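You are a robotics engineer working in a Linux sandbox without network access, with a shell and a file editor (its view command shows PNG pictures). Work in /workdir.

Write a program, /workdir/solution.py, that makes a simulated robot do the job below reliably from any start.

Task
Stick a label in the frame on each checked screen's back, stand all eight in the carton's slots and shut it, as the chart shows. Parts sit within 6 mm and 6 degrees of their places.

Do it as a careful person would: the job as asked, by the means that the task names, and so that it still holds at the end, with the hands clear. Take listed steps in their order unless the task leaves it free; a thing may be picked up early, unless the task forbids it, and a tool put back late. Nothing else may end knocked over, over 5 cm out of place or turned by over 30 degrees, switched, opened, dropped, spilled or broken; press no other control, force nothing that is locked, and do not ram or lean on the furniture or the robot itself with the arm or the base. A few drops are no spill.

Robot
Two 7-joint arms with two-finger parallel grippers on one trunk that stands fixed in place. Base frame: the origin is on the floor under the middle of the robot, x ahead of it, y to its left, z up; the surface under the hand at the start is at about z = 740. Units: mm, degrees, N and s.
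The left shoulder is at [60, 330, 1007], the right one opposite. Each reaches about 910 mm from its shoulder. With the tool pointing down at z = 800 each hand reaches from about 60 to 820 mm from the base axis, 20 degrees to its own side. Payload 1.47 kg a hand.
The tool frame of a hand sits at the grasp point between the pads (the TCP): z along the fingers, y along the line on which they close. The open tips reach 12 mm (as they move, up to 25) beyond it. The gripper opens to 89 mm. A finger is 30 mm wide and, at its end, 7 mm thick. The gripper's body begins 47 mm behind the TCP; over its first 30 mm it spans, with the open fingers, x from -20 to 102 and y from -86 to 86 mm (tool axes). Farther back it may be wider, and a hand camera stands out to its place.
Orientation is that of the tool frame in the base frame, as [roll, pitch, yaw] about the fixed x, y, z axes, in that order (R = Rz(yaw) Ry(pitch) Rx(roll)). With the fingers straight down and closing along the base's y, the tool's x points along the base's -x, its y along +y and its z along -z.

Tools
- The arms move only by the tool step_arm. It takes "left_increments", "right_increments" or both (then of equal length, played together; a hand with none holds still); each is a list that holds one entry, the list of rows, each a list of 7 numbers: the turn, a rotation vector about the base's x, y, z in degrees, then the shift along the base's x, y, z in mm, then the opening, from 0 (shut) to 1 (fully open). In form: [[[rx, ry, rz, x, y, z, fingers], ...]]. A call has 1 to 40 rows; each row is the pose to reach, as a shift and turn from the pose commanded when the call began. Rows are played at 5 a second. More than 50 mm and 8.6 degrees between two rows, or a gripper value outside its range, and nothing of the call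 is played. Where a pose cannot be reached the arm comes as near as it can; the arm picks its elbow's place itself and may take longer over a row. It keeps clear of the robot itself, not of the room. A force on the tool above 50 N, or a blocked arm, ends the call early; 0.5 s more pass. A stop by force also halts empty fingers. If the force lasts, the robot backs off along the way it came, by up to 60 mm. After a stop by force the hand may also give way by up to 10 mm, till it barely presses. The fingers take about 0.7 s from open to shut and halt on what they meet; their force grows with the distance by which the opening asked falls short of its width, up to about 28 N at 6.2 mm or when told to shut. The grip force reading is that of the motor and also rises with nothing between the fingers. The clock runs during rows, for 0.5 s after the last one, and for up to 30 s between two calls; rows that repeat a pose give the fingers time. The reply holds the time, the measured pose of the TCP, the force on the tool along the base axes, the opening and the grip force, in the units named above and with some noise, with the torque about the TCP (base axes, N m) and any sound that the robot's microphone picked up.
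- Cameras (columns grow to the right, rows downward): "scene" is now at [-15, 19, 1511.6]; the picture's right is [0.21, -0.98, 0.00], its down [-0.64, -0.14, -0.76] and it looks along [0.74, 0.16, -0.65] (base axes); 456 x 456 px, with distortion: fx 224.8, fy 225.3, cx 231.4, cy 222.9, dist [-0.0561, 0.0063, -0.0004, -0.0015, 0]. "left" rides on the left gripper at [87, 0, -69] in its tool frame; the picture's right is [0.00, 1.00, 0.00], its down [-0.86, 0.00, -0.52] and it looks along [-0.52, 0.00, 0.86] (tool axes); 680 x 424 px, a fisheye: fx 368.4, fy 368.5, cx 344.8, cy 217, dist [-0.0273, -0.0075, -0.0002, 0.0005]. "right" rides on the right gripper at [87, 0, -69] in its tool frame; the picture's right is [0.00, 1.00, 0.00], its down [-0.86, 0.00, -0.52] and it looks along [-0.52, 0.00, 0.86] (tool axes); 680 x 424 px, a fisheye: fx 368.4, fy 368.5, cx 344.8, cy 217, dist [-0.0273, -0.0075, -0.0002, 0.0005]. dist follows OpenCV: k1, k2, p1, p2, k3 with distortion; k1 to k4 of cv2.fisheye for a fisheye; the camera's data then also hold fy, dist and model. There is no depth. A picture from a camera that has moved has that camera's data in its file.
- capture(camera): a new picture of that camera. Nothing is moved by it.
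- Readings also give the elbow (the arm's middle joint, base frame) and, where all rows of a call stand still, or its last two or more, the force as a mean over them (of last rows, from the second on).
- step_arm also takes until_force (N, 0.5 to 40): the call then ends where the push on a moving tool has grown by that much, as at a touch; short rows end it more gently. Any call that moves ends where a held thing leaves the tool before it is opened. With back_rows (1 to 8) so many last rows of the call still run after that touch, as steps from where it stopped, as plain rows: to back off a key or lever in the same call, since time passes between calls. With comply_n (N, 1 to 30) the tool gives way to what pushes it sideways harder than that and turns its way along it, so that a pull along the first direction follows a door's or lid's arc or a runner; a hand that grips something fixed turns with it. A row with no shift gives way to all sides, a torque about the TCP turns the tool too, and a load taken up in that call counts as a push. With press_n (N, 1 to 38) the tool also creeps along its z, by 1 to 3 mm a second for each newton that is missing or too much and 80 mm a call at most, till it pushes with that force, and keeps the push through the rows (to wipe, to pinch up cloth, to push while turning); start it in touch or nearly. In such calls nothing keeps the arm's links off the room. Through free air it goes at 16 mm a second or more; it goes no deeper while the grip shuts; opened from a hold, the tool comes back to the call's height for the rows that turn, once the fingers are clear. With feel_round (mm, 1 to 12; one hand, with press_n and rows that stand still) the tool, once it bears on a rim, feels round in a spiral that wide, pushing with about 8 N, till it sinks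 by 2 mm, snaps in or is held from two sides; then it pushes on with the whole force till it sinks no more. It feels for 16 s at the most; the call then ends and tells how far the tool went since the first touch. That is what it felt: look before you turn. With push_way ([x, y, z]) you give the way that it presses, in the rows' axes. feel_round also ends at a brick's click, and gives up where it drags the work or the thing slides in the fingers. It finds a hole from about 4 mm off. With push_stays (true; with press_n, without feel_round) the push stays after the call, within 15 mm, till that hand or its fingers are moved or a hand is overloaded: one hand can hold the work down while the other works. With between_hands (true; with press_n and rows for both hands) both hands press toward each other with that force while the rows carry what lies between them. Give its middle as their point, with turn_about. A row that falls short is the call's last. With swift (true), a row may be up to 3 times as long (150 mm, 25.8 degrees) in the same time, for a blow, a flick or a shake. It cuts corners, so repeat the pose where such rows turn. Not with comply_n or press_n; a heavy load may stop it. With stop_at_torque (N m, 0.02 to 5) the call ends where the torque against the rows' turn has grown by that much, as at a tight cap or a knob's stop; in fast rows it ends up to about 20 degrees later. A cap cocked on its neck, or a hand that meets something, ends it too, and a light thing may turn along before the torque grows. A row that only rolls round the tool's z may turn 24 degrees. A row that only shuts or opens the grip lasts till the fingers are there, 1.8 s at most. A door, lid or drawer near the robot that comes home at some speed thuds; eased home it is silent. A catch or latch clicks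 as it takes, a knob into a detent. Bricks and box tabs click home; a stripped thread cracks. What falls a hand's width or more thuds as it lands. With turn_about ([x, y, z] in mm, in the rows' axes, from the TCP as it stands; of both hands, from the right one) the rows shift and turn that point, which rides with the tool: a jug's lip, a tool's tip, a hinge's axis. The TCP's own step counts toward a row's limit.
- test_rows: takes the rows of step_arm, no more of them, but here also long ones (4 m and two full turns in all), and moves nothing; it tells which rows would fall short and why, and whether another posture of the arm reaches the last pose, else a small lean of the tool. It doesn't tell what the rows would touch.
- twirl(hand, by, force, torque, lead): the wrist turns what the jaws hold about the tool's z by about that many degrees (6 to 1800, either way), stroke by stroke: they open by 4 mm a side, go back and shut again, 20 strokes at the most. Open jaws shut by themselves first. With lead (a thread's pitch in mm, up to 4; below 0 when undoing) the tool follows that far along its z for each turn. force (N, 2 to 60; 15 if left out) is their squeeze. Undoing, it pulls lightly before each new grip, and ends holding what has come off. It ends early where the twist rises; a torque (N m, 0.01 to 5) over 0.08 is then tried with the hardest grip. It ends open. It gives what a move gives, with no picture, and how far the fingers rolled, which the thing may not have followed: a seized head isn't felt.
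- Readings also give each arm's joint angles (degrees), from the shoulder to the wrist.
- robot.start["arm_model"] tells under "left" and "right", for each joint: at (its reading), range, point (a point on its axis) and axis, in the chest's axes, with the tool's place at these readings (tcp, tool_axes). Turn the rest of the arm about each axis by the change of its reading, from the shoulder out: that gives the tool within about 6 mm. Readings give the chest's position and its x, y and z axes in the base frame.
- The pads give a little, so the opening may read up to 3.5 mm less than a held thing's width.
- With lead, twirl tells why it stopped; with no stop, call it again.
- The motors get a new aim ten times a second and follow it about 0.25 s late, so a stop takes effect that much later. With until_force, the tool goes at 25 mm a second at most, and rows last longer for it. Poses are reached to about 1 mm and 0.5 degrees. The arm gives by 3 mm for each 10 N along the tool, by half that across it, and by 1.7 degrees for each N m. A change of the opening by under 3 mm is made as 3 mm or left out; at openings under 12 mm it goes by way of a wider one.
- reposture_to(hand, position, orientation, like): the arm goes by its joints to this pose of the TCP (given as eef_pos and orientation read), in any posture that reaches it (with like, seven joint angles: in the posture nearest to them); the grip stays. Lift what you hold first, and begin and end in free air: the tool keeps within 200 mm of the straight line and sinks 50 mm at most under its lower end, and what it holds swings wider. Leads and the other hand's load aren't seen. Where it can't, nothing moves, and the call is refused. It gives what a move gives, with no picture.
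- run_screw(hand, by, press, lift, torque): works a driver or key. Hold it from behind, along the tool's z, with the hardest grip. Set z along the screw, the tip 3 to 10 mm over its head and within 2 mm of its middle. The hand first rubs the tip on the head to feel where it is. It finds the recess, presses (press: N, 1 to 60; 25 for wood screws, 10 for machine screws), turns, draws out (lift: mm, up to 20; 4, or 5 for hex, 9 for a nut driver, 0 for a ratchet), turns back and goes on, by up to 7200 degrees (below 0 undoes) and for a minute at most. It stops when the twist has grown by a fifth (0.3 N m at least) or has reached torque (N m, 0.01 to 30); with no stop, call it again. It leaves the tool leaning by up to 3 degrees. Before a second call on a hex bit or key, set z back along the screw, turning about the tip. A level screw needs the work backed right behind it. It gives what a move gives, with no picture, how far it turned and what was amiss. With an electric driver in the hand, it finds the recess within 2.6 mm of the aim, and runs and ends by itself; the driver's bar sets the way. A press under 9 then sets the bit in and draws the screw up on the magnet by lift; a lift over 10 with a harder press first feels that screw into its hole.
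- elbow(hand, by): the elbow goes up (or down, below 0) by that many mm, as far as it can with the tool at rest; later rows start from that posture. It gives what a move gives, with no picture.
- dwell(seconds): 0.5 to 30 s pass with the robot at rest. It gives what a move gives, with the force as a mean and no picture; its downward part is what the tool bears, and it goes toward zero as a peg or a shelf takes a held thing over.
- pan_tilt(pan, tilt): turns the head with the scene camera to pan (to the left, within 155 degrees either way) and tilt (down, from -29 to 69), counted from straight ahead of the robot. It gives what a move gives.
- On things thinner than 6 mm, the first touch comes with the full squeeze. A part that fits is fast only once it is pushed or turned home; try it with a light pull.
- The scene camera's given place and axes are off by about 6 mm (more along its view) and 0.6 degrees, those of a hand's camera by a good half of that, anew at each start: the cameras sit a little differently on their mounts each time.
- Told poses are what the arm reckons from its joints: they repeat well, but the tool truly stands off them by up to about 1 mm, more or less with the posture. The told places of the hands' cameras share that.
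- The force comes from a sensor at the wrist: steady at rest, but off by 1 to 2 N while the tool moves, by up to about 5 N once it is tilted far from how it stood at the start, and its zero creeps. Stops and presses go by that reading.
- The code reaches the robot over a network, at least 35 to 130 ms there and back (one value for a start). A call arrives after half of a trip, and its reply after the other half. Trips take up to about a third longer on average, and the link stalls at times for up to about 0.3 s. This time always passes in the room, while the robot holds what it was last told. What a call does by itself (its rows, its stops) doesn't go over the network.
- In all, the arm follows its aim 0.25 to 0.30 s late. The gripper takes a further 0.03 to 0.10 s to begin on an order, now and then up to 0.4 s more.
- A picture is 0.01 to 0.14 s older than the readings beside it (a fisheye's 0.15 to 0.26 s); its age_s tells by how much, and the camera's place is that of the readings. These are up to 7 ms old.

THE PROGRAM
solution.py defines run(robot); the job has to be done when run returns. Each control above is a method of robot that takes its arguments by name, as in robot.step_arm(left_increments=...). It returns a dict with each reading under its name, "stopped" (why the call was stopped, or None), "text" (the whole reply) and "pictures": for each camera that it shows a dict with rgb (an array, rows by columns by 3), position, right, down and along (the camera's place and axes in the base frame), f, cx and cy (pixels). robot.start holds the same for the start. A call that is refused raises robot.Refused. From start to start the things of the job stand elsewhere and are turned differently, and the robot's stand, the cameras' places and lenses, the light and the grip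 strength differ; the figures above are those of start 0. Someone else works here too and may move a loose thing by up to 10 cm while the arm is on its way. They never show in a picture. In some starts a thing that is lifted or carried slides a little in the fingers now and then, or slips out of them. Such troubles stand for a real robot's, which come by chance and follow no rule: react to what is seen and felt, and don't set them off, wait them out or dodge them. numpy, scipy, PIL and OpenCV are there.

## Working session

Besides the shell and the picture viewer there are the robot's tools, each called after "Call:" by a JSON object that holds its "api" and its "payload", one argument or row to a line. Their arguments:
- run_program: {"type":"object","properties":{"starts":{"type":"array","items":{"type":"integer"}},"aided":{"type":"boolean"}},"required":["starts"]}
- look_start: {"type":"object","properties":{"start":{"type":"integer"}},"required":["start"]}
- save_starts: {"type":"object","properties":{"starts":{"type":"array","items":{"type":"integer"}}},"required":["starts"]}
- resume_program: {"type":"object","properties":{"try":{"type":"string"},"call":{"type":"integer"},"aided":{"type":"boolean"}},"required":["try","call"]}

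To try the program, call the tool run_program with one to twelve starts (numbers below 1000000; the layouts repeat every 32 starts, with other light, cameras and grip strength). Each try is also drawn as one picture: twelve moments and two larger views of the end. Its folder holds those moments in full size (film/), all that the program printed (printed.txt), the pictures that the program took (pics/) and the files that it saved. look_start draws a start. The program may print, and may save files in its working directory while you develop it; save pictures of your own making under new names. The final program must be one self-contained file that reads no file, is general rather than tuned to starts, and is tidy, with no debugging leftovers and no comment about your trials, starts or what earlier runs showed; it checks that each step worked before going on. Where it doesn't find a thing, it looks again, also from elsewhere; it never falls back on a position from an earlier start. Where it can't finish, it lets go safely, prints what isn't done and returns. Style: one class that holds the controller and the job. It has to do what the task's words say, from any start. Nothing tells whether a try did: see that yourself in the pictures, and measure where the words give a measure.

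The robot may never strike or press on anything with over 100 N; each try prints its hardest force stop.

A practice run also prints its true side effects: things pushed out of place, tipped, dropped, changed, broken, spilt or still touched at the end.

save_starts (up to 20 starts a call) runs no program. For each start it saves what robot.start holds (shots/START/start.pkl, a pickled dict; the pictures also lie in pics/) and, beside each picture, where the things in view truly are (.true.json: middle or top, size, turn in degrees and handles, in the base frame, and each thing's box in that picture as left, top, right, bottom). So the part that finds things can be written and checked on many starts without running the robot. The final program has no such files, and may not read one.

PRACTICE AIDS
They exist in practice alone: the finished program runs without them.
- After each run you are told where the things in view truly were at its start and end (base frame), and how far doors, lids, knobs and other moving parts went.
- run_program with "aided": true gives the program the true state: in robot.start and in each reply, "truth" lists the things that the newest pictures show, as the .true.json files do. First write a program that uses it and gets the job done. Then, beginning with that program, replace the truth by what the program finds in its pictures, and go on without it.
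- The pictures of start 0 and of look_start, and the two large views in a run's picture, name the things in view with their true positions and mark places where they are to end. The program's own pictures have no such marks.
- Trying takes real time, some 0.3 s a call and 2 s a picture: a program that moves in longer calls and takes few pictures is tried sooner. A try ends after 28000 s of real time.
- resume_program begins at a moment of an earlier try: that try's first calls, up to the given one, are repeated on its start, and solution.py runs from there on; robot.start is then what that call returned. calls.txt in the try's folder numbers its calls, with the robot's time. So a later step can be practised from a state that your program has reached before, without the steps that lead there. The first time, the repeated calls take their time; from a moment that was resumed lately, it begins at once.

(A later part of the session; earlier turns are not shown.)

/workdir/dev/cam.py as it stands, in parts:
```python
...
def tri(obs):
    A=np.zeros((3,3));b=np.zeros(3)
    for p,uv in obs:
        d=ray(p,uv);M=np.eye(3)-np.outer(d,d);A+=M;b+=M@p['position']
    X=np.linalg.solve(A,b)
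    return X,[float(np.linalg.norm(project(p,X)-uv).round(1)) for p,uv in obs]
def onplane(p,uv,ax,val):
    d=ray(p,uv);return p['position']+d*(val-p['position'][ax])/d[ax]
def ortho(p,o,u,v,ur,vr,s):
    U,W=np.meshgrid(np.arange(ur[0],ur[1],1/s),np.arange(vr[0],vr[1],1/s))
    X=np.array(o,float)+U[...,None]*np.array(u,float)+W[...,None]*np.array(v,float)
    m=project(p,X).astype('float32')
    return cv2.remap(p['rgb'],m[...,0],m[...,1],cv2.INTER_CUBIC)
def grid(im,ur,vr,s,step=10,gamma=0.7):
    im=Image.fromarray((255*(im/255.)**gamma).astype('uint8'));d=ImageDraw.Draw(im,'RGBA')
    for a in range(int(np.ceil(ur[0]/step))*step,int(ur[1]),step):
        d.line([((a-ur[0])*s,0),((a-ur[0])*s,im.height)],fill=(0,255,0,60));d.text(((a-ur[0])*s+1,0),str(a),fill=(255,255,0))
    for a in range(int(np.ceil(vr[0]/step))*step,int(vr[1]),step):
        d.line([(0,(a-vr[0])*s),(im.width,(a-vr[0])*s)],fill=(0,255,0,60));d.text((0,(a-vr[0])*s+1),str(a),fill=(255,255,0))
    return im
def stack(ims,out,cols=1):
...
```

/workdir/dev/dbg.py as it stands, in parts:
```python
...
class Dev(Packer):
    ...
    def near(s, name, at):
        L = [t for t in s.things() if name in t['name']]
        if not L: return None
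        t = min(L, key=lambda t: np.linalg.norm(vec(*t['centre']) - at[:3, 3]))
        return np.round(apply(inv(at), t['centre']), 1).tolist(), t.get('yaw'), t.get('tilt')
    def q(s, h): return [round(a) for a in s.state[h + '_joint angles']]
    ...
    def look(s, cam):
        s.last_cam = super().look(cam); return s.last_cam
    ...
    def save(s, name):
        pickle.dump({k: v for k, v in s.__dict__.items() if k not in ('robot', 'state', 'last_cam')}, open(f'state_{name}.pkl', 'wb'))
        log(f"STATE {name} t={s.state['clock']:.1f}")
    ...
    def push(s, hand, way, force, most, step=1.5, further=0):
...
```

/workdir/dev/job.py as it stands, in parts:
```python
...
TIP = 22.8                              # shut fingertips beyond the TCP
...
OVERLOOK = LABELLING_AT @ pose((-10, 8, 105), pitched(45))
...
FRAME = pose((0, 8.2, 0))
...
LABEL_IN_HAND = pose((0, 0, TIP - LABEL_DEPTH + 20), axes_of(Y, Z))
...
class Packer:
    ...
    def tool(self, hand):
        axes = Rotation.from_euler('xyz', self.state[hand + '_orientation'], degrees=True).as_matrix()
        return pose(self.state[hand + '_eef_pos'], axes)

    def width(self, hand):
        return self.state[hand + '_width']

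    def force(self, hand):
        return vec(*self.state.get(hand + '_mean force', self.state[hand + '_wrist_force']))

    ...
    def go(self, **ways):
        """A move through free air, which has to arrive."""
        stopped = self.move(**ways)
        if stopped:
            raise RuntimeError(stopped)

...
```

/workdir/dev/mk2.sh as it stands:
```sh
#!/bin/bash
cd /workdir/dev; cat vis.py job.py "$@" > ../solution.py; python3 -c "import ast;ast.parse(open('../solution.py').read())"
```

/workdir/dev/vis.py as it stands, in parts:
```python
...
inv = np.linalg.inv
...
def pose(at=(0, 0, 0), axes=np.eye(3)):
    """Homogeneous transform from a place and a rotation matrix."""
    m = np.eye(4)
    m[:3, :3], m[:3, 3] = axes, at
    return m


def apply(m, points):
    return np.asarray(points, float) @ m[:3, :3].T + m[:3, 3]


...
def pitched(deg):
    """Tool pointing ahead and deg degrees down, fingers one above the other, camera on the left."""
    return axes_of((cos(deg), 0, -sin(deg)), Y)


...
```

```bash
cd /workdir/runs; grep -n -B6 -A6 "left the tool" 089_start68/log.txt | cut -c1-200; for d in 089_start65 089_start77 089_start67 076_start36; do echo $d; cat $d/printed.txt | cut -c1-250; grep -n "^X" $d/log.txt | cut -c1-170; done
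```

```text
305-t=420.3 pick_label/pick_label repost right err [-0.1 0 -0.2 -0.1 -0.1 0.1] [68, -83, -67, 162, -105, 64, -29]
306-t=421.7 pick_label/pick_label right [452.6, -323.8, 874.9] err [0.8 -0.5 0.3 -0.1 -0.1 0.1] F [ 0.04 -0.15 -0.01] w 23.7 q [65, -83, -84, 167, -122, 60, -25]
307-  fit 40 LABEL [486.5 -323.8 815.5 0 0 -0.1] share 0.98
308-t=423.7 pick_label/pick_label right [453.2, -324.4, 833.7] err [0.3 -0.1 0 -0.1 0.1 -0.1] F [-0.3 -0.2  0.3] w 23.7 q [67, -82, -94, 166, -134, 58, -21]
309-t=426.3 pick_label/pick_label right [466.3, -324.8, 854.8] err [0 -0.5 -0.1 0.4 0.2 0] F [-0.2  0.1  0.4] w 23.7 q [69, -82, -89, 164, -127, 59, -23]
310-t=427.5 pick_label/pick_label right [466.6, -324.9, 854.8] err [-0.1 -0.3 0.1 0.4 0.2 0] F [-0.2   0.02  0.24] w 0.4 q [69, -82, -89, 164, -127, 59, -23]
311:!! t=429 k=4 pick_label/pick_label row 5 (right hand): the held thing left the tool; th [] w 8.1 0.4 at [[466.6, -325.7, 913.7]]
312-t=428.9 pick_label/pick_label right [466.6, -325.7, 913.7] err [-0.9 -22.3 22.7 0.4 0 0] F [ 0.  -0.3  0.4] w 0.4 q [68, -83, -74, 163, -112, 62, -27]
313-t=430.1 pick_label/pick_label/tighten right [466.6, -325.7, 913.7] err [0 0 0 0 0.1 0] F [-0.17  0.    0.21] w 0.4 q [68, -83, -75, 163, -112, 62, -27]
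314-t=431.3 pick_label/pick_label right [466.7, -324.7, 945.7] err [0.1 0.4 0.1 -0.1 0 0] F [-0.3  0.2  0. ] w 0.4 q [68, -83, -68, 162, -105, 64, -29]
315-t=432.6 pick_screen repost left err [-0.9 -0.3 0.2 0.2 0.1 -0.1] [16, -11, -2, 123, 0, 68, -76]
316-t=434.2 pick_screen left [456.4, 218.3, 883.0] err [1.3 0.9 0 -0.2 -0.1 0.4] F [ 0.64  0.06 -0.46] w 16.0 q [16, -4, -1, 136, 0, 48, -74]
317-  fit 41 SCREEN_TOP [523.8 229.4 783 69.7 -69.3 -68.8] share 0.65
089_start65
Stopped: the label is neither in its frame nor between the fingers.
labels [1.1 1.7 -0.5] [0.5 -1.5 2.5] [-1 1 0.5] [0.7 -0.2 -0.5] rounds 11110
low {'MAT': 0.98, 'other': 0.88, 'RACK_ROW': 0.69, 'LABEL_ROW': 0.99, 'LABEL': 0.98, 'SCREEN_TOP': 0.62, 'match': 0.62, 'SCREEN': 0.79} t=499
Not done: 4 screens have no label; 4 screens are not in their slots; the dust flaps are not folded in; the lid is not shut.
66:X d6.8 T F2.8 z3.2 w24.7 | n F0.2 z2.8 w23.7 | T F4.2 z0.0 w31.7 |
136:X d8.3 T F3.6 z4.3 w24.4 | n F-0.4 z2.6 w24.4 | T F3.9 z0.2 w32.5 |
207:X d7.8 T F3.1 z3.8 w24.7 | n F-0.2 z3.4 w23.7 | T F3.9 z0.0 w31.7 |
280:X d8.4 T F3.0 z3.6 w24.4 | n F0.6 z2.3 w23.7 | T F4.2 z-0.1 w31.7 |
341:X d7.3 n F-0.0 z2.6 w23.9 | T F3.9 z-0.2 w32.0 |
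089_start77
!! t=523 k=4 stow_screen/lower_screen row 17 (left hand): F changed by as much as was aske [] w 2.9 32.4 at [[649.3, -37.3, 837.6]]
!! t=823 k=7 stow_screen/secure_screen/inspect_screen slide [-5.7 1.3 -2.8]
labels [0.8 1.7 -1] [12.8 -10.8 -20.5] [1.2 -0.3 -1] [0.3 0.2 -0.5] [0.3 -0.8 -1.5] [0.5 -1.2 0] [0.2 0.3 0.5] [-1 -0.4 -0.5] rounds 10111111
low {'MAT': 0.84, 'other': 0.76, 'RACK_ROW': 0.62, 'LABEL_ROW': 0.99, 'LABEL': 0.88, 'SCREEN_TOP': 0.62, 'match': 0.87, 'SCREEN': 0.74} t=966
Not done: the label on screen 2 is off its frame.
64:X d8.3 T F3.6 z5.3 w24.5 | n F0.4 z2.3 w24.5 | T F3.9 z0.6 w32.4 |
126:X d8.4 n F0.2 z3.2 w24.1 | T F3.9 z0.1 w32.0 |
197:X d7.3 T F3.4 z4.8 w24.5 | n F0.6 z2.8 w23.8 | T F4.2 z0.3 w31.7 |
268:X d7.6 T F3.0 z4.4 w24.5 | n F0.3 z2.6 w23.8 | T F4.1 z0.1 w31.7 |
339:X d6.8 T F3.4 z4.4 w24.5 | n F0.1 z3.2 w24.5 | T F4.1 z0.0 w32.4 |
410:X d6.2 T F3.0 z4.3 w24.5 | n F0.9 z2.8 w23.8 | T F4.0 z0.6 w31.7 |
480:X d6.8 T F3.4 z4.5 w24.5 | n F0.1 z3.2 w24.5 | T F3.9 z0.4 w32.4 |
550:X d6.6 T F3.5 z5.0 w24.5 | n F0.6 z2.6 w24.5 | T F4.0 z0.1 w32.4 |
089_start67
!! t=153 k=1 pick_label/pick_label row 5 (right hand): the held thing left the tool; th [] w 7.9 0.3 at [[517.8, -269.2, 909.5]]
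!! t=876 k=7 stick_label/stick_label/secure_screen/inspect_screen slide [-1.8 -6.4 3.9]
!! t=915 k=7 stick_label/stick_label/secure_screen/inspect_screen slide [1.3 -7.2 5.5]
Stopped: the label is neither in its frame nor between the fingers.
labels [-1 0 -0.5] [-1.1 1.4 1] [1 0.8 0.5] [0.3 -0.2 1.5] [0.2 -0.5 -1.5] [-1 -0.8 0.5] [0.5 0.8 0] rounds 45431110
low {'MAT': 0.66, 'other': 0.76, 'RACK_ROW': 0.65, 'LABEL_ROW': 0.92, 'LABEL': 0.95, 'SCREEN_TOP': 0.62, 'match': 0.53, 'SCREEN': 0.78} t=972
Not done: 1 screens have no label; 1 screens are not in their slots; the dust flaps are not folded in; the lid is not shut.
91:X d5.0 T F3.3 z5.0 w24.4 | T F3.6 z2.1 w24.4 | T F4.0 z1.7 w23.8 | T F3.5 z2.0 w24.1 | n F0.9 z3.0 w24.1 | T F4.0 z1.4 w32.0 |
192:X d6.8 T F2.8 z6.5 w24.4 | T F3.8 z2.0 w24.4 | T F4.0 z2.2 w24.4 | T F3.6 z2.3 w23.8 | T F4.3 z2.5 w23.8 | T F4.3 z0.7 w32.0 |
290:X d7.5 T F3.0 z5.6 w24.4 | T F2.8 z2.5 w23.8 | T F3.6 z2.1 w23.8 | T F3.8 z2.0 w23.8 | n F1.0 z2.9 w23.8 | T F3.9 z1.2 w31.7 |
379:X d7.0 T F3.3 z5.5 w24.4 | T F2.7 z2.0 w24.4 | T F3.5 z1.9 w23.8 | n F0.5 z2.8 w23.8 | T F4.3 z1.0 w32.0 |
449:X d6.5 T F2.9 z4.8 w24.4 | n F0.8 z3.2 w23.8 | T F4.0 z1.0 w31.7 |
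519:X d8.1 T F3.5 z5.2 w24.4 | n F1.1 z2.7 w23.8 | T F4.0 z0.7 w31.7 |
591:X d6.0 T F3.1 z2.9 w24.8 | n F0.7 z2.8 w24.1 | T F4.3 z0.7 w32.0 |
675:X d7.0 n F0.9 z2.4 w24.1 | T F4.5 z0.4 w32.0 |
076_start36
!! t=407 k=3 stow_screen/lower_screen row 4 (left hand): F changed by as much as was asked [] w 2.9 32.4 at [[564.5, -88.4, 909.5]]
!! t=433 k=3 stow_screen/lower_screen row 17 (left hand): F changed by as much as was aske [] w 2.9 32.4 at [[564.5, -87.7, 839.7]]
Stopped: the label slipped out of the fingers.
labels [1.8 0.3 -0.5] [1.2 -1.6 -0.5] [0.4 -1.5 -0.5] [0.5 -0.5 0.5] [0 -0.8 -1.5] [0.3 0.2 -1] rounds 1111115
low {'MAT': 0.98, 'other': 0.8, 'RACK_ROW': 0.77, 'LABEL_ROW': 0.99, 'LABEL': 0.98, 'SCREEN_TOP': 0.66, 'match': 0.37, 'SCREEN': 0.72} t=777
Not done: 2 screens have no label; 2 screens are not in their slots; the dust flaps are not folded in; the lid is not shut.
66:X d9.5 T F3.7 z4.2 w24.5 | n F0.1 z2.2 w24.5 | T F4.0 z-0.3 w32.4 |
139:X d8.6 T F3.4 z4.1 w24.5 | n F0.2 z2.5 w24.5 | T F3.9 z-0.1 w32.4 |
207:X d6.0 T F3.2 z3.8 w24.5 | n F0.2 z2.5 w24.5 | T F3.8 z0.2 w32.4 |
279:X d8.6 T F3.0 z3.5 w24.5 | n F0.2 z2.3 w24.5 | T F4.3 z-0.3 w32.4 |
366:X d7.9 T F3.4 z4.0 w24.5 | n F0.1 z2.9 w24.5 | T F3.9 z0.0 w32.4 |
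438:X d8.3 T F3.4 z3.9 w24.5 | n F0.7 z1.8 w23.5 | T F4.0 z0.0 w31.7 |
537:X d7.5 T F3.8 z3.8 w24.0 | T F3.8 z3.7 w23.5 | T F3.6 z3.8 w23.5 | T F3.6 z4.0 w23.5 | T F4.4 z3.9 w23.5 | T F4.0 z0.8 w31.7 |
```

```bash
cd /workdir/dev; cat > x16.py <<'EOF'
class Exp(Dev):
    def st(s, tag):
        s.look('right'); c, yaw, t = s.near('label', s.place)
        tip = apply(inv(s.place) @ s.tool('right'), (0, 0, 23.2))
        print(f"{tag}: tip {np.round(tip, 1)} w{s.width('right')} F{np.round(s.force('right'), 1)} label {c} t{t} y{yaw}")
        return c
    def work(self):
        self.opening = {'left': 0, 'right': 0}
        self.place = P = pose((430.9, -67.0, 930.4)) @ FRAME
        self.go(right=[pose((-45, -20, 15)) @ self.aim['right']], rest=1)
        self.go(right=[24], rest=1); c = self.st('open')
        self.go(right=[(pose((0, 0, 30)) @ self.aim['right'], 0)])
        self.go(right=[P @ pose((c[0], c[1], TIP + 5), pitched(90))], mm=15, rest=3); self.st('above')
        self.go(right=[P @ pose((c[0], c[1], TIP + 3), pitched(90))], mm=15, rest=3, exact=True)
        for f in (0.5, 1.5, 4, 8):
            load = self.push('right', -Z, f, 12, 0.5); self.st(f'press {load:.1f}')
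            self.go(right=[pose((6, 0, 0)) @ self.aim['right']], mm=1, rest=3); self.st('drag')
            self.go(right=[pose((-6, 0, 3)) @ self.aim['right']], mm=10, rest=3)
def run(robot):
    Exp(robot).work()
EOF
./mk2.sh dbg.py x16.py; python3 - <<'EOF'
import json,glob
f=sorted(glob.glob('/workdir/shots/*/pics/*scene*.true.json'))[:1]
print(f)
d=json.load(open(f[0]))
T=d['things'] if isinstance(d,dict) else d
for t in T: print({k:v for k,v in t.items() if k!='box'})
EOF
```

```text
['/workdir/shots/0/pics/000_scene.true.json']
{'name': 'checked screen', 'centre': [455.0, 430.0, 783.0], 'size': [75.0, 163.0, 3.0], 'yaw': 0.0, 'tilt': 90, 'foot_top_z': [746.0, 821.0]}
{'name': 'stock label', 'centre': [537.0, -28.0, 815.0], 'size': [22.0, 40.0, 0.0], 'yaw': -90.0, 'tilt': 0, 'foot_top_z': [815.0, 816.0]}
{'name': 'checked screen', 'centre': [485.0, 430.0, 783.0], 'size': [75.0, 163.0, 3.0], 'yaw': 0.0, 'tilt': 90, 'foot_top_z': [746.0, 821.0]}
{'name': 'stock label', 'centre': [537.0, -60.0, 815.0], 'size': [22.0, 40.0, 0.0], 'yaw': -90.0, 'tilt': 0, 'foot_top_z': [815.0, 816.0]}
{'name': 'checked screen', 'centre': [515.0, 430.0, 783.0], 'size': [75.0, 163.0, 3.0], 'yaw': 0.0, 'tilt': 90, 'foot_top_z': [746.0, 821.0]}
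{'name': 'stock label', 'centre': [537.0, -92.0, 815.0], 'size': [22.0, 40.0, 0.0], 'yaw': -90.0, 'tilt': 0, 'foot_top_z': [815.0, 816.0]}
{'name': 'checked screen', 'centre': [545.0, 430.0, 783.0], 'size': [75.0, 163.0, 3.0], 'yaw': 0.0, 'tilt': 90, 'foot_top_z': [746.0, 821.0]}
{'name': 'stock label', 'centre': [537.0, -124.0, 815.0], 'size': [22.0, 40.0, 0.0], 'yaw': -90.0, 'tilt': 0, 'foot_top_z': [815.0, 816.0]}
{'name': 'checked screen', 'centre': [575.0, 430.0, 783.0], 'size': [75.0, 163.0, 3.0], 'yaw': 0.0, 'tilt': 90, 'foot_top_z': [746.0, 821.0]}
{'name': 'stock label', 'centre': [537.0, -156.0, 815.0], 'size': [22.0, 40.0, 0.0], 'yaw': -90.0, 'tilt': 0, 'foot_top_z': [815.0, 816.0]}
{'name': 'checked screen', 'centre': [605.0, 430.0, 783.0], 'size': [75.0, 163.0, 3.0], 'yaw': 0.0, 'tilt': 90, 'foot_top_z': [746.0, 821.0]}
{'name': 'stock label', 'centre': [537.0, -188.0, 815.0], 'size': [22.0, 40.0, 0.0], 'yaw': -90.0, 'tilt': 0, 'foot_top_z': [815.0, 816.0]}
{'name': 'checked screen', 'centre': [635.0, 430.0, 783.0], 'size': [75.0, 163.0, 3.0], 'yaw': 0.0, 'tilt': 90, 'foot_top_z': [746.0, 821.0]}
{'name': 'stock label', 'centre': [537.0, -220.0, 815.0], 'size': [22.0, 40.0, 0.0], 'yaw': -90.0, 'tilt': 0, 'foot_top_z': [815.0, 816.0]}
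{'name': 'checked screen', 'centre': [665.0, 430.0, 783.0], 'size': [75.0, 163.0, 3.0], 'yaw': 0.0, 'tilt': 90, 'foot_top_z': [746.0, 821.0]}
{'name': 'stock label', 'centre': [537.0, -252.0, 815.0], 'size': [22.0, 40.0, 0.0], 'yaw': -90.0, 'tilt': 0, 'foot_top_z': [815.0, 816.0]}
```

Call:
{"api": "resume_program", "payload": {
  "try": "076_start36",
  "call": 428,
  "aided": true
}}

```text
start 36: the program ran to its end; ended at 800 s after 98 calls; force stops 0; side effects: lcd label is still touched; lcd is still touched; picture: runs/092_start36/film.png
truly, at the start (base frame, mm): checked screen middle [405.0, 230.0, 783.0], turned 0.0 degrees; stock label middle [487.0, -228.0, 815.0], turned -90.0 degrees; checked screen middle [435.0, 230.0, 783.0], turned 0.0 degrees; stock label middle [487.0, -260.0, 815.0], turned -90.0 degrees; checked screen middle [465.0, 230.0, 783.0], turned 0.0 degrees; stock label middle [487.0, -292.0, 815.0], turned -90.0 degrees; checked screen middle [495.0, 230.0, 783.0], turned 0.0 degrees; stock label middle [487.0, -324.0, 815.0], turned -90.0 degrees; checked screen middle [525.0, 230.0, 783.0], turned 0.0 degrees; stock label middle [487.0, -356.0, 815.0], turned -90.0 degrees; checked screen middle [555.0, 230.0, 783.0], turned 0.0 degrees; stock label middle [487.0, -388.0, 815.0], turned -90.0 degrees; checked screen middle [585.0, 230.0, 783.0], turned 0.0 degrees; stock label middle [487.0, -420.0, 815.0], turned -90.0 degrees; checked screen middle [615.0, 230.0, 783.0], turned 0.0 degrees; stock label middle [487.0, -452.0, 815.0], turned -90.0 degrees
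truly, at the end (base frame, mm): checked screen middle [611.0, -49.0, 781.0], turned -180.0 degrees; stock label middle [487.0, -228.0, 815.0], turned -90.0 degrees; checked screen middle [596.0, -48.0, 781.0], turned -180.0 degrees; stock label middle [398.0, -71.0, 920.0], turned -91.0 degrees; checked screen middle [581.0, -48.0, 781.0], turned -178.0 degrees; stock label middle [534.0, -47.0, 790.0], turned 90.0 degrees; checked screen middle [566.0, -48.0, 781.0], turned -180.0 degrees; stock label middle [550.0, -49.0, 789.0], turned 148.0 degrees; checked screen middle [551.0, -49.0, 781.0], turned -180.0 degrees; stock label middle [565.0, -48.0, 789.0], turned -170.0 degrees; checked screen middle [535.0, -47.0, 781.0], turned -178.0 degrees; stock label middle [579.0, -48.0, 788.0], turned -91.0 degrees; checked screen middle [431.0, -61.0, 906.0], turned -87.0 degrees; stock label middle [595.0, -50.0, 788.0], turned 175.0 degrees; stock label middle [610.0, -51.0, 790.0], turned 178.0 degrees; slotted screen carton right dust flap middle [555.0, -152.0, 837.0], turned to 142.1 degrees (shut 0.0, open 150.0)
truly, parts that move: slotted screen carton right dust flap turns from 0 (shut) to 150 (open) degrees: 142.1 at the start, 142.1 to 142.1 on the way, 142.1 at the end; slotted screen carton left dust flap turns from 0 (shut) to 150 (open) degrees: 142.2 at the start, 142.2 to 142.2 on the way, 142.2 at the end
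open: tip [-50.4 -19.8  38.2] w24.0 F[0.1 0.3 0.1] label [-31.9, -15.2, 39.6] t30 y-70.0
above: tip [-29.5 -14.3  10.5] w0.7 F[ 2.2 -2.5 12.5] label [-28.9, -10.2, -1.4] t87 y-90.0
press -2.9: tip [-34.5 -15.1 -10. ] w0.5 F[-2.4 -2.6 12. ] label [-34.9, -6.2, -13.4] t92 y-91.0
drag: tip [-30.6 -14.6 -10.7] w0.5 F[-5.8 -1.9 11.1] label [-30.9, -5.2, -12.4] t92 y-90.0
press 1.3: tip [-34.5 -14.8  -9.4] w0.5 F[-1.9 -1.8 10.1] label [-34.9, -5.2, -11.4] t91 y-90.0
drag: tip [-30.4 -14.7 -10. ] w0.5 F[-5.7 -1.3 10.4] label [-30.9, -4.2, -10.4] t92 y-90.0
press 1.2: tip [-33.6 -15.1 -18.7] w0.5 F[-1.6 -4.  10.2] label [-33.9, -7.2, -8.4] t91 y-90.0
drag: tip [-29.8 -14.9 -19. ] w0.5 F[-4.8 -3.7  9.5] label [-29.9, -7.2, -7.4] t91 y-90.0
press 3.9: tip [-33.1 -15.4 -26. ] w0.5 F[-1.4 -4.6 12.7] label [-32.9, -9.2, -10.4] t91 y-90.0
drag: tip [-29.5 -15.3 -27.2] w0.5 F[-4.7 -4.8 12.5] label [-29.9, -10.2, -12.4] t91 y-90.0
```

```bash
cd /workdir/runs; tail -7 084_start36/calls.txt; cd ../dev; sed -i '/pose((-45, -20, 15))/d; s/self.go(right=\[24\], rest=1); c = self.st/c = self.st/; s/self.opening = {.left.: 0, .right.: 0}/self.opening = {"left": 0, "right": 24}/' x16.py; ./mk2.sh dbg.py x16.py; tail -14 x16.py
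```

```text
428 674.0 s step_arm
429 676.4 s step_arm
430 676.4 s capture
431 677.6 s step_arm
432 677.7 s capture
433 679.3 s step_arm
434 679.3 s capture
        return c
    def work(self):
        self.opening = {"left": 0, "right": 24}
        self.place = P = pose((430.9, -67.0, 930.4)) @ FRAME
        c = self.st('open')
        self.go(right=[(pose((0, 0, 30)) @ self.aim['right'], 0)])
        self.go(right=[P @ pose((c[0], c[1], TIP + 5), pitched(90))], mm=15, rest=3); self.st('above')
        self.go(right=[P @ pose((c[0], c[1], TIP + 3), pitched(90))], mm=15, rest=3, exact=True)
        for f in (0.5, 1.5, 4, 8):
            load = self.push('right', -Z, f, 12, 0.5); self.st(f'press {load:.1f}')
            self.go(right=[pose((6, 0, 0)) @ self.aim['right']], mm=1, rest=3); self.st('drag')
            self.go(right=[pose((-6, 0, 3)) @ self.aim['right']], mm=10, rest=3)
def run(robot):
    Exp(robot).work()
```

View /workdir/start0/pics/000_scene.png

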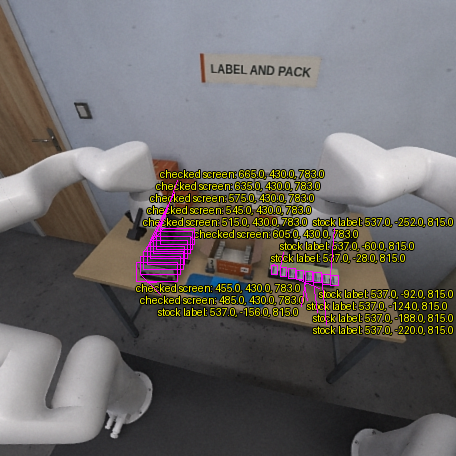

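Call:
{"api": "resume_program", "payload": {
  "try": "084_start36",
  "call": 434,
  "aided": true
}}

```text
start 36: the program ran to its end; ended at 749 s after 57 calls; force stops 0; side effects: lcd label is still touched; lcd is still touched; picture: runs/093_start36/film.png
truly, at the start (base frame, mm): checked screen middle [405.0, 230.0, 783.0], turned 0.0 degrees; stock label middle [487.0, -228.0, 815.0], turned -90.0 degrees; checked screen middle [435.0, 230.0, 783.0], turned 0.0 degrees; stock label middle [487.0, -260.0, 815.0], turned -90.0 degrees; checked screen middle [465.0, 230.0, 783.0], turned 0.0 degrees; stock label middle [487.0, -292.0, 815.0], turned -90.0 degrees; checked screen middle [495.0, 230.0, 783.0], turned 0.0 degrees; stock label middle [487.0, -324.0, 815.0], turned -90.0 degrees; checked screen middle [525.0, 230.0, 783.0], turned 0.0 degrees; stock label middle [487.0, -356.0, 815.0], turned -90.0 degrees; checked screen middle [555.0, 230.0, 783.0], turned 0.0 degrees; stock label middle [487.0, -388.0, 815.0], turned -90.0 degrees; checked screen middle [585.0, 230.0, 783.0], turned 0.0 degrees; stock label middle [487.0, -420.0, 815.0], turned -90.0 degrees; checked screen middle [615.0, 230.0, 783.0], turned 0.0 degrees; stock label middle [487.0, -452.0, 815.0], turned -90.0 degrees
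truly, at the end (base frame, mm): checked screen middle [611.0, -49.0, 781.0], turned -180.0 degrees; stock label middle [487.0, -228.0, 815.0], turned -90.0 degrees; checked screen middle [596.0, -48.0, 781.0], turned -180.0 degrees; stock label middle [406.0, -55.0, 928.0], turned -20.0 degrees; checked screen middle [581.0, -48.0, 781.0], turned -178.0 degrees; checked screen middle [566.0, -48.0, 781.0], turned -180.0 degrees; stock label middle [550.0, -49.0, 789.0], turned 148.0 degrees; checked screen middle [551.0, -49.0, 781.0], turned -180.0 degrees; stock label middle [565.0, -48.0, 789.0], turned -170.0 degrees; checked screen middle [535.0, -47.0, 781.0], turned -178.0 degrees; stock label middle [579.0, -48.0, 788.0], turned -91.0 degrees; checked screen middle [428.0, -67.0, 927.0], turned -90.0 degrees; stock label middle [595.0, -50.0, 788.0], turned 175.0 degrees; stock label middle [610.0, -51.0, 790.0], turned 178.0 degrees; slotted screen carton right dust flap middle [555.0, -152.0, 837.0], turned to 142.1 degrees (shut 0.0, open 150.0); slotted screen carton middle [556.0, -49.0, 781.0], turned -90.0 degrees
truly, parts that move: slotted screen carton right dust flap turns from 0 (shut) to 150 (open) degrees: 142.1 at the start, 142.1 to 142.1 on the way, 142.1 at the end; slotted screen carton left dust flap turns from 0 (shut) to 150 (open) degrees: 142.2 at the start, 142.2 to 142.2 on the way, 142.2 at the end
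open: tip [-50.8 -20.   38.9] w24.0 F[ 0.1  0.1 -0.1] label [-24.9, 4.8, -0.4] t0 y-20.0
above: tip [-24.9   5.1   3.6] w0.0 F[0.4 0.1 0.1] label [-24.9, 4.8, -0.4] t0 y-20.0
press 0.6: tip [-24.7   5.2   0.8] w0.0 F[0.6 0.3 0.6] label [-24.9, 4.8, -0.4] t0 y-20.0
drag: tip [-19.1   4.5   0.9] w0.0 F[0.5 0.2 0.5] label [-24.9, 4.8, -0.4] t0 y-19.0
press 1.7: tip [-24.9   5.2   0.3] w0.0 F[0.7 0.3 1.7] label [-24.9, 4.8, -1.4] t0 y-20.0
drag: tip [-19.3   5.1  -0.1] w0.0 F[-0.9  0.4  2.6] label [-23.9, 4.8, -1.4] t0 y-20.0
press 3.7: tip [-24.2   4.7  -0.4] w0.0 F[0.5 0.2 3.8] label [-23.9, 3.8, -1.4] t0 y-20.0
drag: tip [-19.6   5.4  -0.8] w0.0 F[-2.   0.2  4.4] label [-22.9, 3.8, -2.4] t0 y-20.0
press 6.8: tip [-24.7   5.4  -2.4] w0.0 F[-0.7 -1.6  8.1] label [-23.9, 4.8, -3.4] t1 y-19.0
drag: tip [-21.2   5.8  -2.4] w0.0 F[-4.7 -0.8  8.4] label [-20.9, 4.8, -3.4] t1 y-20.0
```

```bash
cd /workdir; ls; ls dev | head -100; grep -il block dev/*.py dev/*.txt dev/*.md 2>/dev/null; ls runs/089_start68/pics | head -30
```

```text
dev
pics
runs
shots
solution.py
start0
base.py
bun.py
cam.py
clo.py
crop.py
dbg.py
dbg_v6.py
e1.py
e10.py
e11.py
e12.py
e13.py
e14.py
e15.py
e16.py
e17.py
e2.py
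e20.py
e21.py
e3.py
e4.py
e5.py
e6.py
e7.py
e8.py
e9.py
hts.py
job.py
job_v1.py
job_v2.py
job_v3.py
job_v4.py
job_v5.py
job_v6.py
job_v7.py
k1.py
k2.py
k3.py
k4.py
k5.py
k6.py
k7.py
k8.py
kin.py
kinb.py
mk.sh
mk2.sh
p1.py
p2.py
show.py
v1.py
view.py
vis.py
vis_v6.py
vis_v7.py
vt.py
x1.py
x10.py
x11.py
x12.py
x13.py
x14.py
x15.py
x16.py
x2.py
x3.py
x4.py
x5.py
x6.py
x7.py
x8.py
x9.py
dev/e1.py
000_left.json
000_left.png
000_right.json
000_right.png
000_scene.json
000_scene.png
001_scene.json
001_scene.png
003_left.json
003_left.png
005_right.json
005_right.png
010_right.json
010_right.png
019_left.json
019_left.png
030_left.json
030_left.png
033_right.json
033_right.png
073_right.json
073_right.png
079_left.json
079_left.png
087_left.json
087_left.png
091_right.json
091_right.png
100_left.json
100_left.png
```

```bash
cd /workdir; cat dev/kin.py dev/cam.py | head -120; head -40 dev/e1.py; python3 -c "
from PIL import Image
d='runs/089_start68/pics/'
ims=[Image.open(d+f).convert('RGB') for f in ('003_left.png','005_right.png','030_left.png','033_right.png')]
W=Image.new('RGB',(1360,848))
for i,m in enumerate(ims): W.paste(m,(680*(i%2),424*(i//2)))
W.save('pics/m1.png')"
```

```text
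import numpy as np, pickle
from scipy.spatial.transform import Rotation as Rot
M=pickle.load(open('/workdir/shots/0/start.pkl','rb'))['arm_model']
C=np.array([0,0,1007.])
def rod(a,t):
    K=np.array([[0,-a[2],a[1]],[a[2],0,-a[0]],[-a[1],a[0],0]]);return np.eye(3)+np.sin(t)*K+(1-np.cos(t))*K@K
def fk(h,q):
    m=M[h];R=np.eye(3);t=np.zeros(3);P=[];A=[]
    for i in range(7):
        a=np.array(m['axis'][i]);a/=np.linalg.norm(a);p=np.array(m['point'][i])
        P.append(R@p+t+C);A.append(R@a)
        Q=rod(a,np.radians(q[i]-m['at'][i]));t=t+R@(p-Q@p);R=R@Q
    return R@np.array(m['tcp'])+t+C,R@np.array(m['tool_axes']).T,np.array(P),np.array(A)
def ik(h,p,R,q,it=80,center=0.0):
    q=np.array(q,float);rg=np.array(M[h]['range'])
    for _ in range(it):
        x,Q,P,A=fk(h,q)
        e=np.r_[p-x,200*Rot.from_matrix(R@Q.T).as_rotvec()]
        if np.linalg.norm(e)<.05: break
        J=np.r_[np.cross(A,x-P).T,200*A.T]
        dq=J.T@np.linalg.solve(J@J.T+25*np.eye(6),e)
        dq*=min(1,.3/np.abs(dq).max())
        q=np.clip(q+np.degrees(dq),rg[:,0],rg[:,1])
    return q,np.linalg.norm(e)
if __name__=='__main__':
    np.set_printoptions(precision=1,suppress=True)
    for h in M:
        x,R,P,A=fk(h,np.zeros(7));print(h,x,R,P,A,sep='\n')
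    print(fk('right',[11.4, 4.0, 17.4, 146.4, -125.1, 27.9, -33.1])[:3])
def ik7(h,p,R,q,it=60):
    q=np.array(q,float)
    for _ in range(it):
        x,Q,P,A=fk(h,q)
        e=np.r_[p-x,200*Rot.from_matrix(R@Q.T).as_rotvec()]
        if np.linalg.norm(e)<.05: break
        J=np.r_[np.cross(A,x-P).T,200*A.T][:,:6]
        dq=J.T@np.linalg.solve(J@J.T+25*np.eye(6),e)
        dq*=min(1,.3/np.abs(dq).max())
        q[:6]+=np.degrees(dq)
    return q,np.linalg.norm(e)
def nearest(h,p,R,like,q0=None):
    like=np.array(like,float);q=np.array(like if q0 is None else q0,float);rg=np.array(M[h]['range'])
    for k in range(200):
        x,Q,P,A=fk(h,q)
        e=np.r_[p-x,200*Rot.from_matrix(R@Q.T).as_rotvec()]
        J=np.r_[np.cross(A,x-P).T,200*A.T]
        Ji=J.T@np.linalg.inv(J@J.T+4*np.eye(6))
        dq=Ji@e+(np.eye(7)-np.linalg.pinv(J)@J)@np.radians(like-q)*.3
        dq*=min(1,.2/np.abs(dq).max())
        q=np.clip(q+np.degrees(dq),rg[:,0],rg[:,1])
        if np.abs(dq).max()<1e-4: break
    return q,np.linalg.norm(e)
def track(h,q,p,R,n=12):
    x,Q,_,_=fk(h,q);rv=Rot.from_matrix(R@Q.T).as_rotvec()
    for i in range(1,n+1):
        q,e=ik(h,x+(p-x)*i/n,Rot.from_rotvec(rv*i/n).as_matrix()@Q,q)
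    return q,e
import numpy as np, cv2, pickle, glob
from PIL import Image, ImageDraw
def load(run,name):
    return pickle.load(open(glob.glob(f'/workdir/runs/{run}*/snap_{name}.pkl')[0],'rb'))
def axes(p): return np.array([p['right'],p['down'],p['along']])
def project(p,X):
    c=(np.asarray(X,float)-p['position'])@axes(p).T
    k=p['dist']
    if p['model']=='fisheye':
        r=np.hypot(c[...,0],c[...,1])+1e-9; t=np.arctan2(r,c[...,2])
        d=t*(1+k[0]*t**2+k[1]*t**4+k[2]*t**6+k[3]*t**8)/r
        return np.stack([p['cx']+p['f']*c[...,0]*d,p['cy']+p['fy']*c[...,1]*d],-1)
    x=c[...,0]/c[...,2];y=c[...,1]/c[...,2];r2=x*x+y*y
    d=1+k[0]*r2+k[1]*r2**2+k[4]*r2**3
    return np.stack([p['cx']+p['f']*(x*d+2*k[2]*x*y+k[3]*(r2+2*x*x)),p['cy']+p['fy']*(y*d+k[2]*(r2+2*y*y)+2*k[3]*x*y)],-1)
def ray(p,uv):
    K=np.array([[p['f'],0,p['cx']],[0,p['fy'],p['cy']],[0,0,1]])
    uv=np.array(uv,float).reshape(-1,1,2)
    n=(cv2.fisheye.undistortPoints(uv,K,np.array(p['dist'])) if p['model']=='fisheye' else cv2.undistortPoints(uv,K,np.array(p['dist']))).reshape(-1,2)
    d=np.c_[n,np.ones(len(n))]@axes(p)
    return (d/np.linalg.norm(d,axis=1,keepdims=True)).squeeze()
def tri(obs):
    A=np.zeros((3,3));b=np.zeros(3)
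    for p,uv in obs:
        d=ray(p,uv);M=np.eye(3)-np.outer(d,d);A+=M;b+=M@p['position']
    X=np.linalg.solve(A,b)
    return X,[float(np.linalg.norm(project(p,X)-uv).round(1)) for p,uv in obs]
def onplane(p,uv,ax,val):
    d=ray(p,uv);return p['position']+d*(val-p['position'][ax])/d[ax]
def ortho(p,o,u,v,ur,vr,s):
    U,W=np.meshgrid(np.arange(ur[0],ur[1],1/s),np.arange(vr[0],vr[1],1/s))
    X=np.array(o,float)+U[...,None]*np.array(u,float)+W[...,None]*np.array(v,float)
    m=project(p,X).astype('float32')
    return cv2.remap(p['rgb'],m[...,0],m[...,1],cv2.INTER_CUBIC)
def grid(im,ur,vr,s,step=10,gamma=0.7):
    im=Image.fromarray((255*(im/255.)**gamma).astype('uint8'));d=ImageDraw.Draw(im,'RGBA')
    for a in range(int(np.ceil(ur[0]/step))*step,int(ur[1]),step):
        d.line([((a-ur[0])*s,0),((a-ur[0])*s,im.height)],fill=(0,255,0,60));d.text(((a-ur[0])*s+1,0),str(a),fill=(255,255,0))
    for a in range(int(np.ceil(vr[0]/step))*step,int(vr[1]),step):
        d.line([(0,(a-vr[0])*s),(im.width,(a-vr[0])*s)],fill=(0,255,0,60));d.text((0,(a-vr[0])*s+1),str(a),fill=(255,255,0))
    return im
def stack(ims,out,cols=1):
    ims=[Image.fromarray(i) if isinstance(i,np.ndarray) else i for i in ims]
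    w=max(i.width for i in ims);h=max(i.height for i in ims)
    if cols==1:
        W=Image.new('RGB',(w,sum(i.height for i in ims)));y=0
        for m in ims: W.paste(m,(0,y));y+=m.height
    else:
        W=Image.new('RGB',(w*cols,h*((len(ims)+cols-1)//cols)))
        for i,m in enumerate(ims): W.paste(m,((i%cols)*w,(i//cols)*h))
    W.save(f'/workdir/pics/{out}.png')

def run(robot):
    c = Ctl(robot)
    c.go(right=[((560, -100, 960), rot('y', -45) @ DOWN)], left=[((450, 430, 950), DOWN)], hold=2)
    print(c.last['text']); print(c.last.keys(), c.last['pictures'].keys())
    c.snap('right', 'chart'); c.snap('left', 'rack')
    c.go(right=[((640, -120, 950), rot('y', -40) @ DOWN)], left=[((400, 430, 850), rot('y', -20) @ DOWN)], hold=2)
    c.snap('right', 'chart2'); c.snap('left', 'rack2')
    c.go(right=[((500, -140, 950), DOWN), ((520, -140, 880), DOWN)], left=[((400, 430, 950), DOWN), ((600, 180, 950), DOWN)], hold=2)
    c.snap('right', 'labels'); c.snap('left', 'carton')
    c.go(right=[((480, -140, 900), rot('y', -40) @ DOWN), ((480, -140, 830), rot('y', -50) @ DOWN)], left=[((430, 180, 880), DOWN)], hold=2)
    c.snap('right', 'labels2'); c.snap('left', 'block')
    c.go(left=[((400, 180, 830), rot('y', -35) @ DOWN)], hold=2)
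    c.snap('left', 'block2'); c.snap('scene')
```

View /workdir/pics/m1.png

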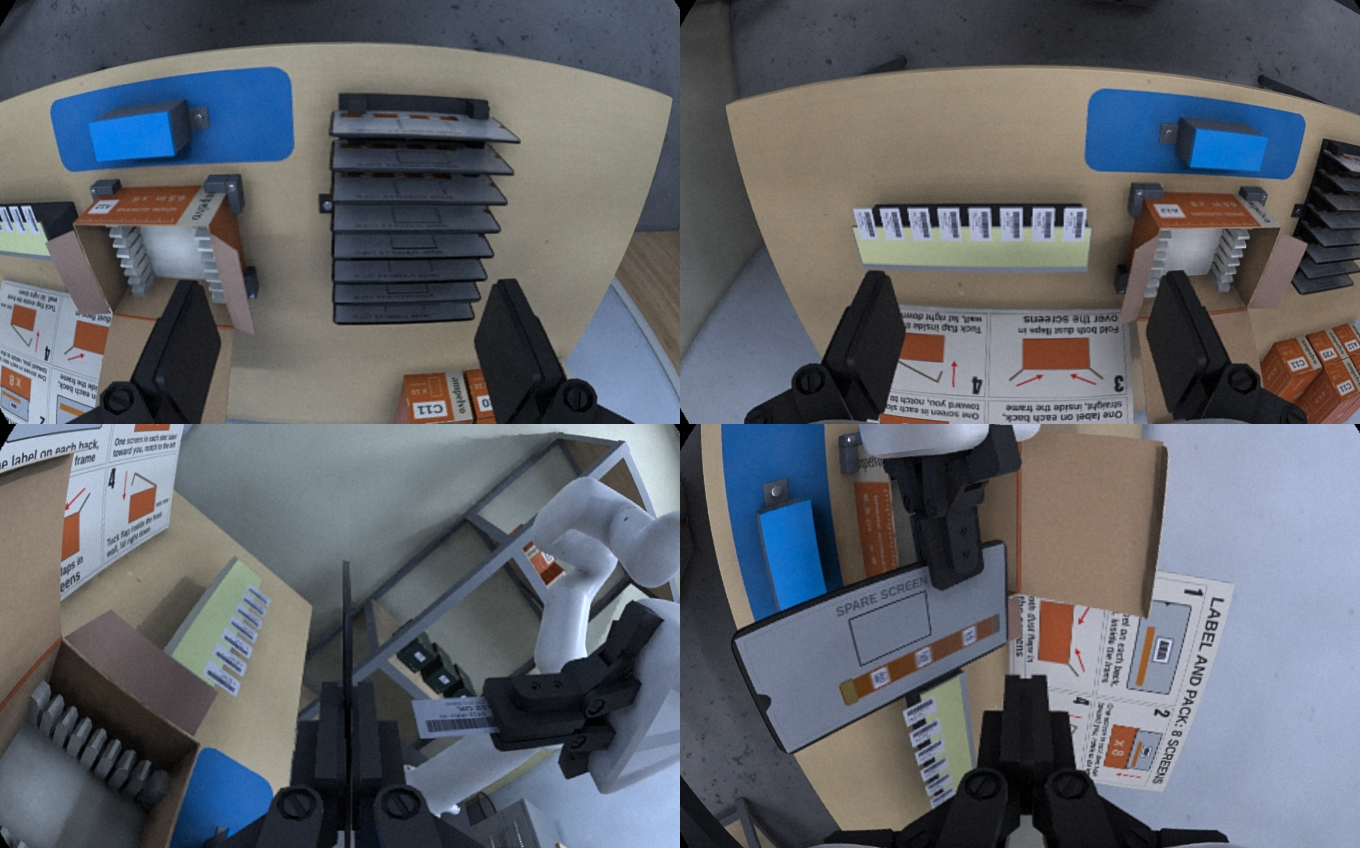

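```bash
cd /workdir/dev; cat > b1.py <<'EOF'
import pickle,glob,numpy as np
from cam import *
np.set_printoptions(precision=1,suppress=True)
d='/workdir/runs/089_start68/'
F=sorted(glob.glob(d+'f00*.pkl')); print([f.split('/')[-1] for f in F])
def C(f):
    r=pickle.load(open(f,'rb')); c=dict(r['cam']); P=c['pose']
    c['position']=P[:3,3]; c['right'],c['down'],c['along']=P[:3,0],P[:3,1],P[:3,2]; return c,r['pose']
L,rack=C([f for f in F if 'RACK' in f][0]); R,disp=C([f for f in F if 'LABEL_ROW' in f][0])
mat=C([f for f in F if 'MAT' in f][-1])[1]; print(mat[:3,3])
for a,b in (((90,122),(511,134)),((168,113),(585,139)),((175,151),(583,170)),((93,162),(510,167))):
    X,e=tri([(L,np.array(a,float)),(R,np.array(b,float))]); print(X-mat[:3,3],e)
print('edge',onplane(L,(250,46),2,740)-mat[:3,3],onplane(R,(400,62),2,740)-mat[:3,3])
for z in (55,60,65):
    stack([grid(ortho(c,mat[:3,3]+(0,0,z),(0,1,0),(1,0,0),(-90,90),(-60,60),4),(-90,90),(-60,60),4) for c in (L,R)],f'blk{z}',2)
EOF
python3 b1.py
```

```text
['f001_MAT.pkl', 'f002_other.pkl', 'f003_MAT.pkl', 'f004_RACK_ROW.pkl', 'f005_other.pkl', 'f006_MAT.pkl', 'f007_LABEL_ROW.pkl', 'f008_LABEL.pkl', 'f009_SCREEN_TOP.pkl']
[409.4 -51.7 740. ]
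[-18.7 -51.1  40.8] [3.3, 3.2]
[-20.5  50.5  43.6] [1.1, 0.9]
[16.1 54.4 49.2] [1.6, 1.2]
[ 19.  -50.   51.1] [0.0, 0.0]
edge [-72.4 123.6   0. ] [ -76.9 -169.7    0. ]
```

```bash
cd /workdir/dev; sed -i 's/(55,60,65)/(50,)/' b1.py; python3 b1.py >/dev/null
```

```text
(no output)
```

View /workdir/pics/blk50.png

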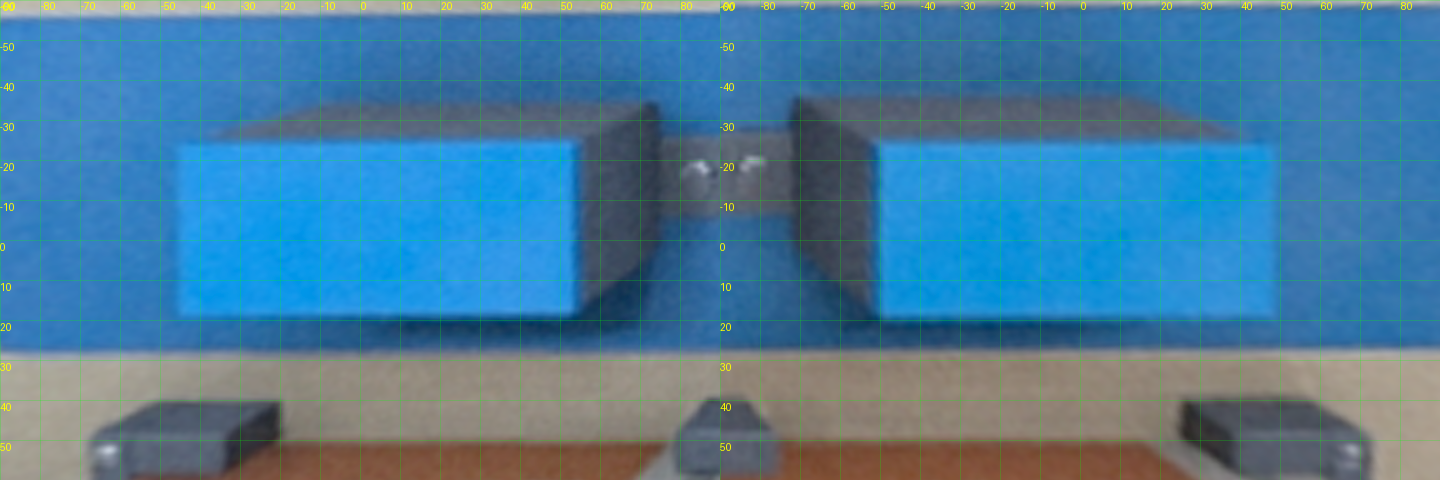

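```bash
cd /workdir/dev; cat > x16.py <<'EOF'
class Exp(Dev):
    def st(s, tag):
        s.look('right'); usual = s.tool('right') @ LABEL_IN_HAND
        c, yaw, t = s.near('label', usual)
        print(f"{tag}: t={s.state['clock']:.1f} at {s.state['right_eef_pos']} w{s.width('right')} t{t} y{yaw} inhand {c} q{s.q('right')}")
    def work(self):
        self.opening = {'left': 0, 'right': 0}
        self.st('start')
        self.go(right=[OVERLOOK], mm=15, rest=2); self.st('there')
        self.go(right=[24], rest=1); self.st('open')
        self.go(right=[24], rest=4); self.st('open')
def run(robot):
    Exp(robot).work()
EOF
./mk2.sh dbg.py x16.py; grep -n "t=6[4-7][0-9]" ../runs/076_start36/log.txt | cut -c1-200
```

```text
460:t=641.5 pick_label/pick_label right [453.7, -260.2, 833.9] err [-0.5 0.3 0.1 -0.3 0.4 -0.1] F [-0.2  0.1  0.3] w 23.5 q [83, -74, -90, 165, -133, 63, -4]
461:t=644.1 pick_label/pick_label right [466.7, -259.4, 855.0] err [0.3 -0.1 0 0.2 0.1 0.3] F [-0.2  0.3  0.1] w 23.5 q [84, -74, -85, 163, -126, 64, -6]
462:t=645.5 pick_label/pick_label right [466.7, -259.3, 855.0] err [0.4 -0.1 0 0.2 -0.2 0] F [-0.02  0.15 -0.01] w 0.5 q [85, -74, -84, 163, -126, 65, -6]
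463:t=647.5 pick_label/pick_label right [466.3, -259.9, 945.8] err [-0.2 0.1 -0.3 0.2 -0.2 0] F [-0.1  0.2  0.1] w 0.5 q [82, -76, -64, 160, -104, 68, -15]
464:t=649.0 pick_screen repost left err [-0.3 -0.4 0 0.1 0.3 0] [12, -10, 2, 122, 1, 68, -77]
465:t=650.8 pick_screen left [521.5, 219.2, 882.8] err [0 0.2 0.2 -0.2 -0.2 0.1] F [ 0.72 -0.11 -0.11] w 16.1 q [12, 7, 2, 123, 0, 50, -76]
467:t=652.4 pick_screen left [585.3, 188.9, 854.9] err [0.5 -0.3 0.3 0 -0.1 0.2] F [ 0.2  0.  -0.1] w 16.1 q [13, 21, 3, 108, -2, 51, -74]
468:t=654.0 pick_screen left [584.3, 189.1, 830.3] err [0.3 0.7 -0.1 0 -0.1 -0.4] F [0.5 0.1 0.2] w 16.1 q [13, 24, 3, 110, -2, 47, -74]
469:t=655.4 pick_screen left [584.6, 190.3, 830.3] err [-0.9 0.4 -0.1 0.1 -0.1 -0.2] F [1.07 0.07 0.07] w 2.9 q [12, 23, 3, 110, -2, 47, -74]
470:t=657.4 pick_screen left [584.7, 189.3, 931.1] err [0.1 0.3 -0.9 0 -0.1 -0.4] F [ 0.5  0.2 -0.8] w 2.9 q [12, 16, 3, 103, -1, 62, -74]
471:t=659.6 present repost right err [-0.7 0.3 0.7 0.3 -0.1 0] [116, -45, -51, 139, -81, 77, 6]
472:t=664.3 present left [468.2, -21.1, 928.3] err [-0.9 -0.2 0.5 0.2 -0.2 -0.3] F [ 0.2  0.7 -0.2] w 2.9 q [10, 22, 6, 130, 102, 81, -62]
473:t=666.5 stick_label/stick_label/inspect_label/inspect_label left [491.1, -23.0, 985.1] err [0.2 0.3 0.1 -0.1 -0.1 -0.4] F [ 0.41  0.61 -0.31] w 2.9 q [11, 17, 5, 126, 101, 80, -98]
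475:t=668.8 stick_label/stick_label/inspect_label/inspect_label left [468.1, -20.2, 928.4] err [-1 -0.1 -0.4 -0.2 -0.2 -0.4] F [0.2 0.7 0. ] w 2.9 q [12, 22, 4, 130, 103, 82, -62]
476:t=670.7 stick_label/stick_label/secure_screen/inspect_screen/inspect_screen right [419.6, -59.5, 1035.8] err [0.5 0.3 -0.8 -0.2 -0.1 0] F [-0.08  0.23  0.1 ] w 0.5 q [116, -45, -50, 140, -81, 77, 
479:t=672.6 stick_label/stick_label/lay_label/lay_label right [407.8, -58.0, 982.1] err [0.6 -0.5 -0.8 -0.3 0.3 0] F [0.1 0.2 0.1] w 0.5 q [116, -43, -55, 146, -85, 72, 14]
480:t=674.0 stick_label/stick_label/lay_label/lay_label right [409.0, -58.6, 970.4] err [0 0.4 0.1 0.2 -0.1 -0.3] F [0.  0.1 0.1] w 0.5 q [117, -43, -57, 146, -86, 71, 15]
481:t=675.2 stick_label/stick_label/lay_label/lay_label right [409.0, -58.6, 970.5] err [0 0.5 0 0.2 -0.1 -0.3] F [-0.17  0.2   0.18] w 24.0 q [117, -43, -57, 146, -86, 71, 15]
482:t=677.4 stick_label/stick_label/lay_label/lay_label right [418.7, -58.3, 964.0] err [0.3 0.1 0.1 0.2 0.2 -0.2] F [0.1 0.3 0.2] w 24.0 q [127, -48, -69, 128, -60, 75, -8]
483:t=679.1 stick_label/stick_label/lay_label/lay_label right [422.8, -58.4, 961.1] err [0.3 -0.2 0.3 0 -0.2 -0.1] F [ 0.54  0.27 -0.01] w 24.0 q [135, -51, -77, 117, -49, 83, -16]
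```

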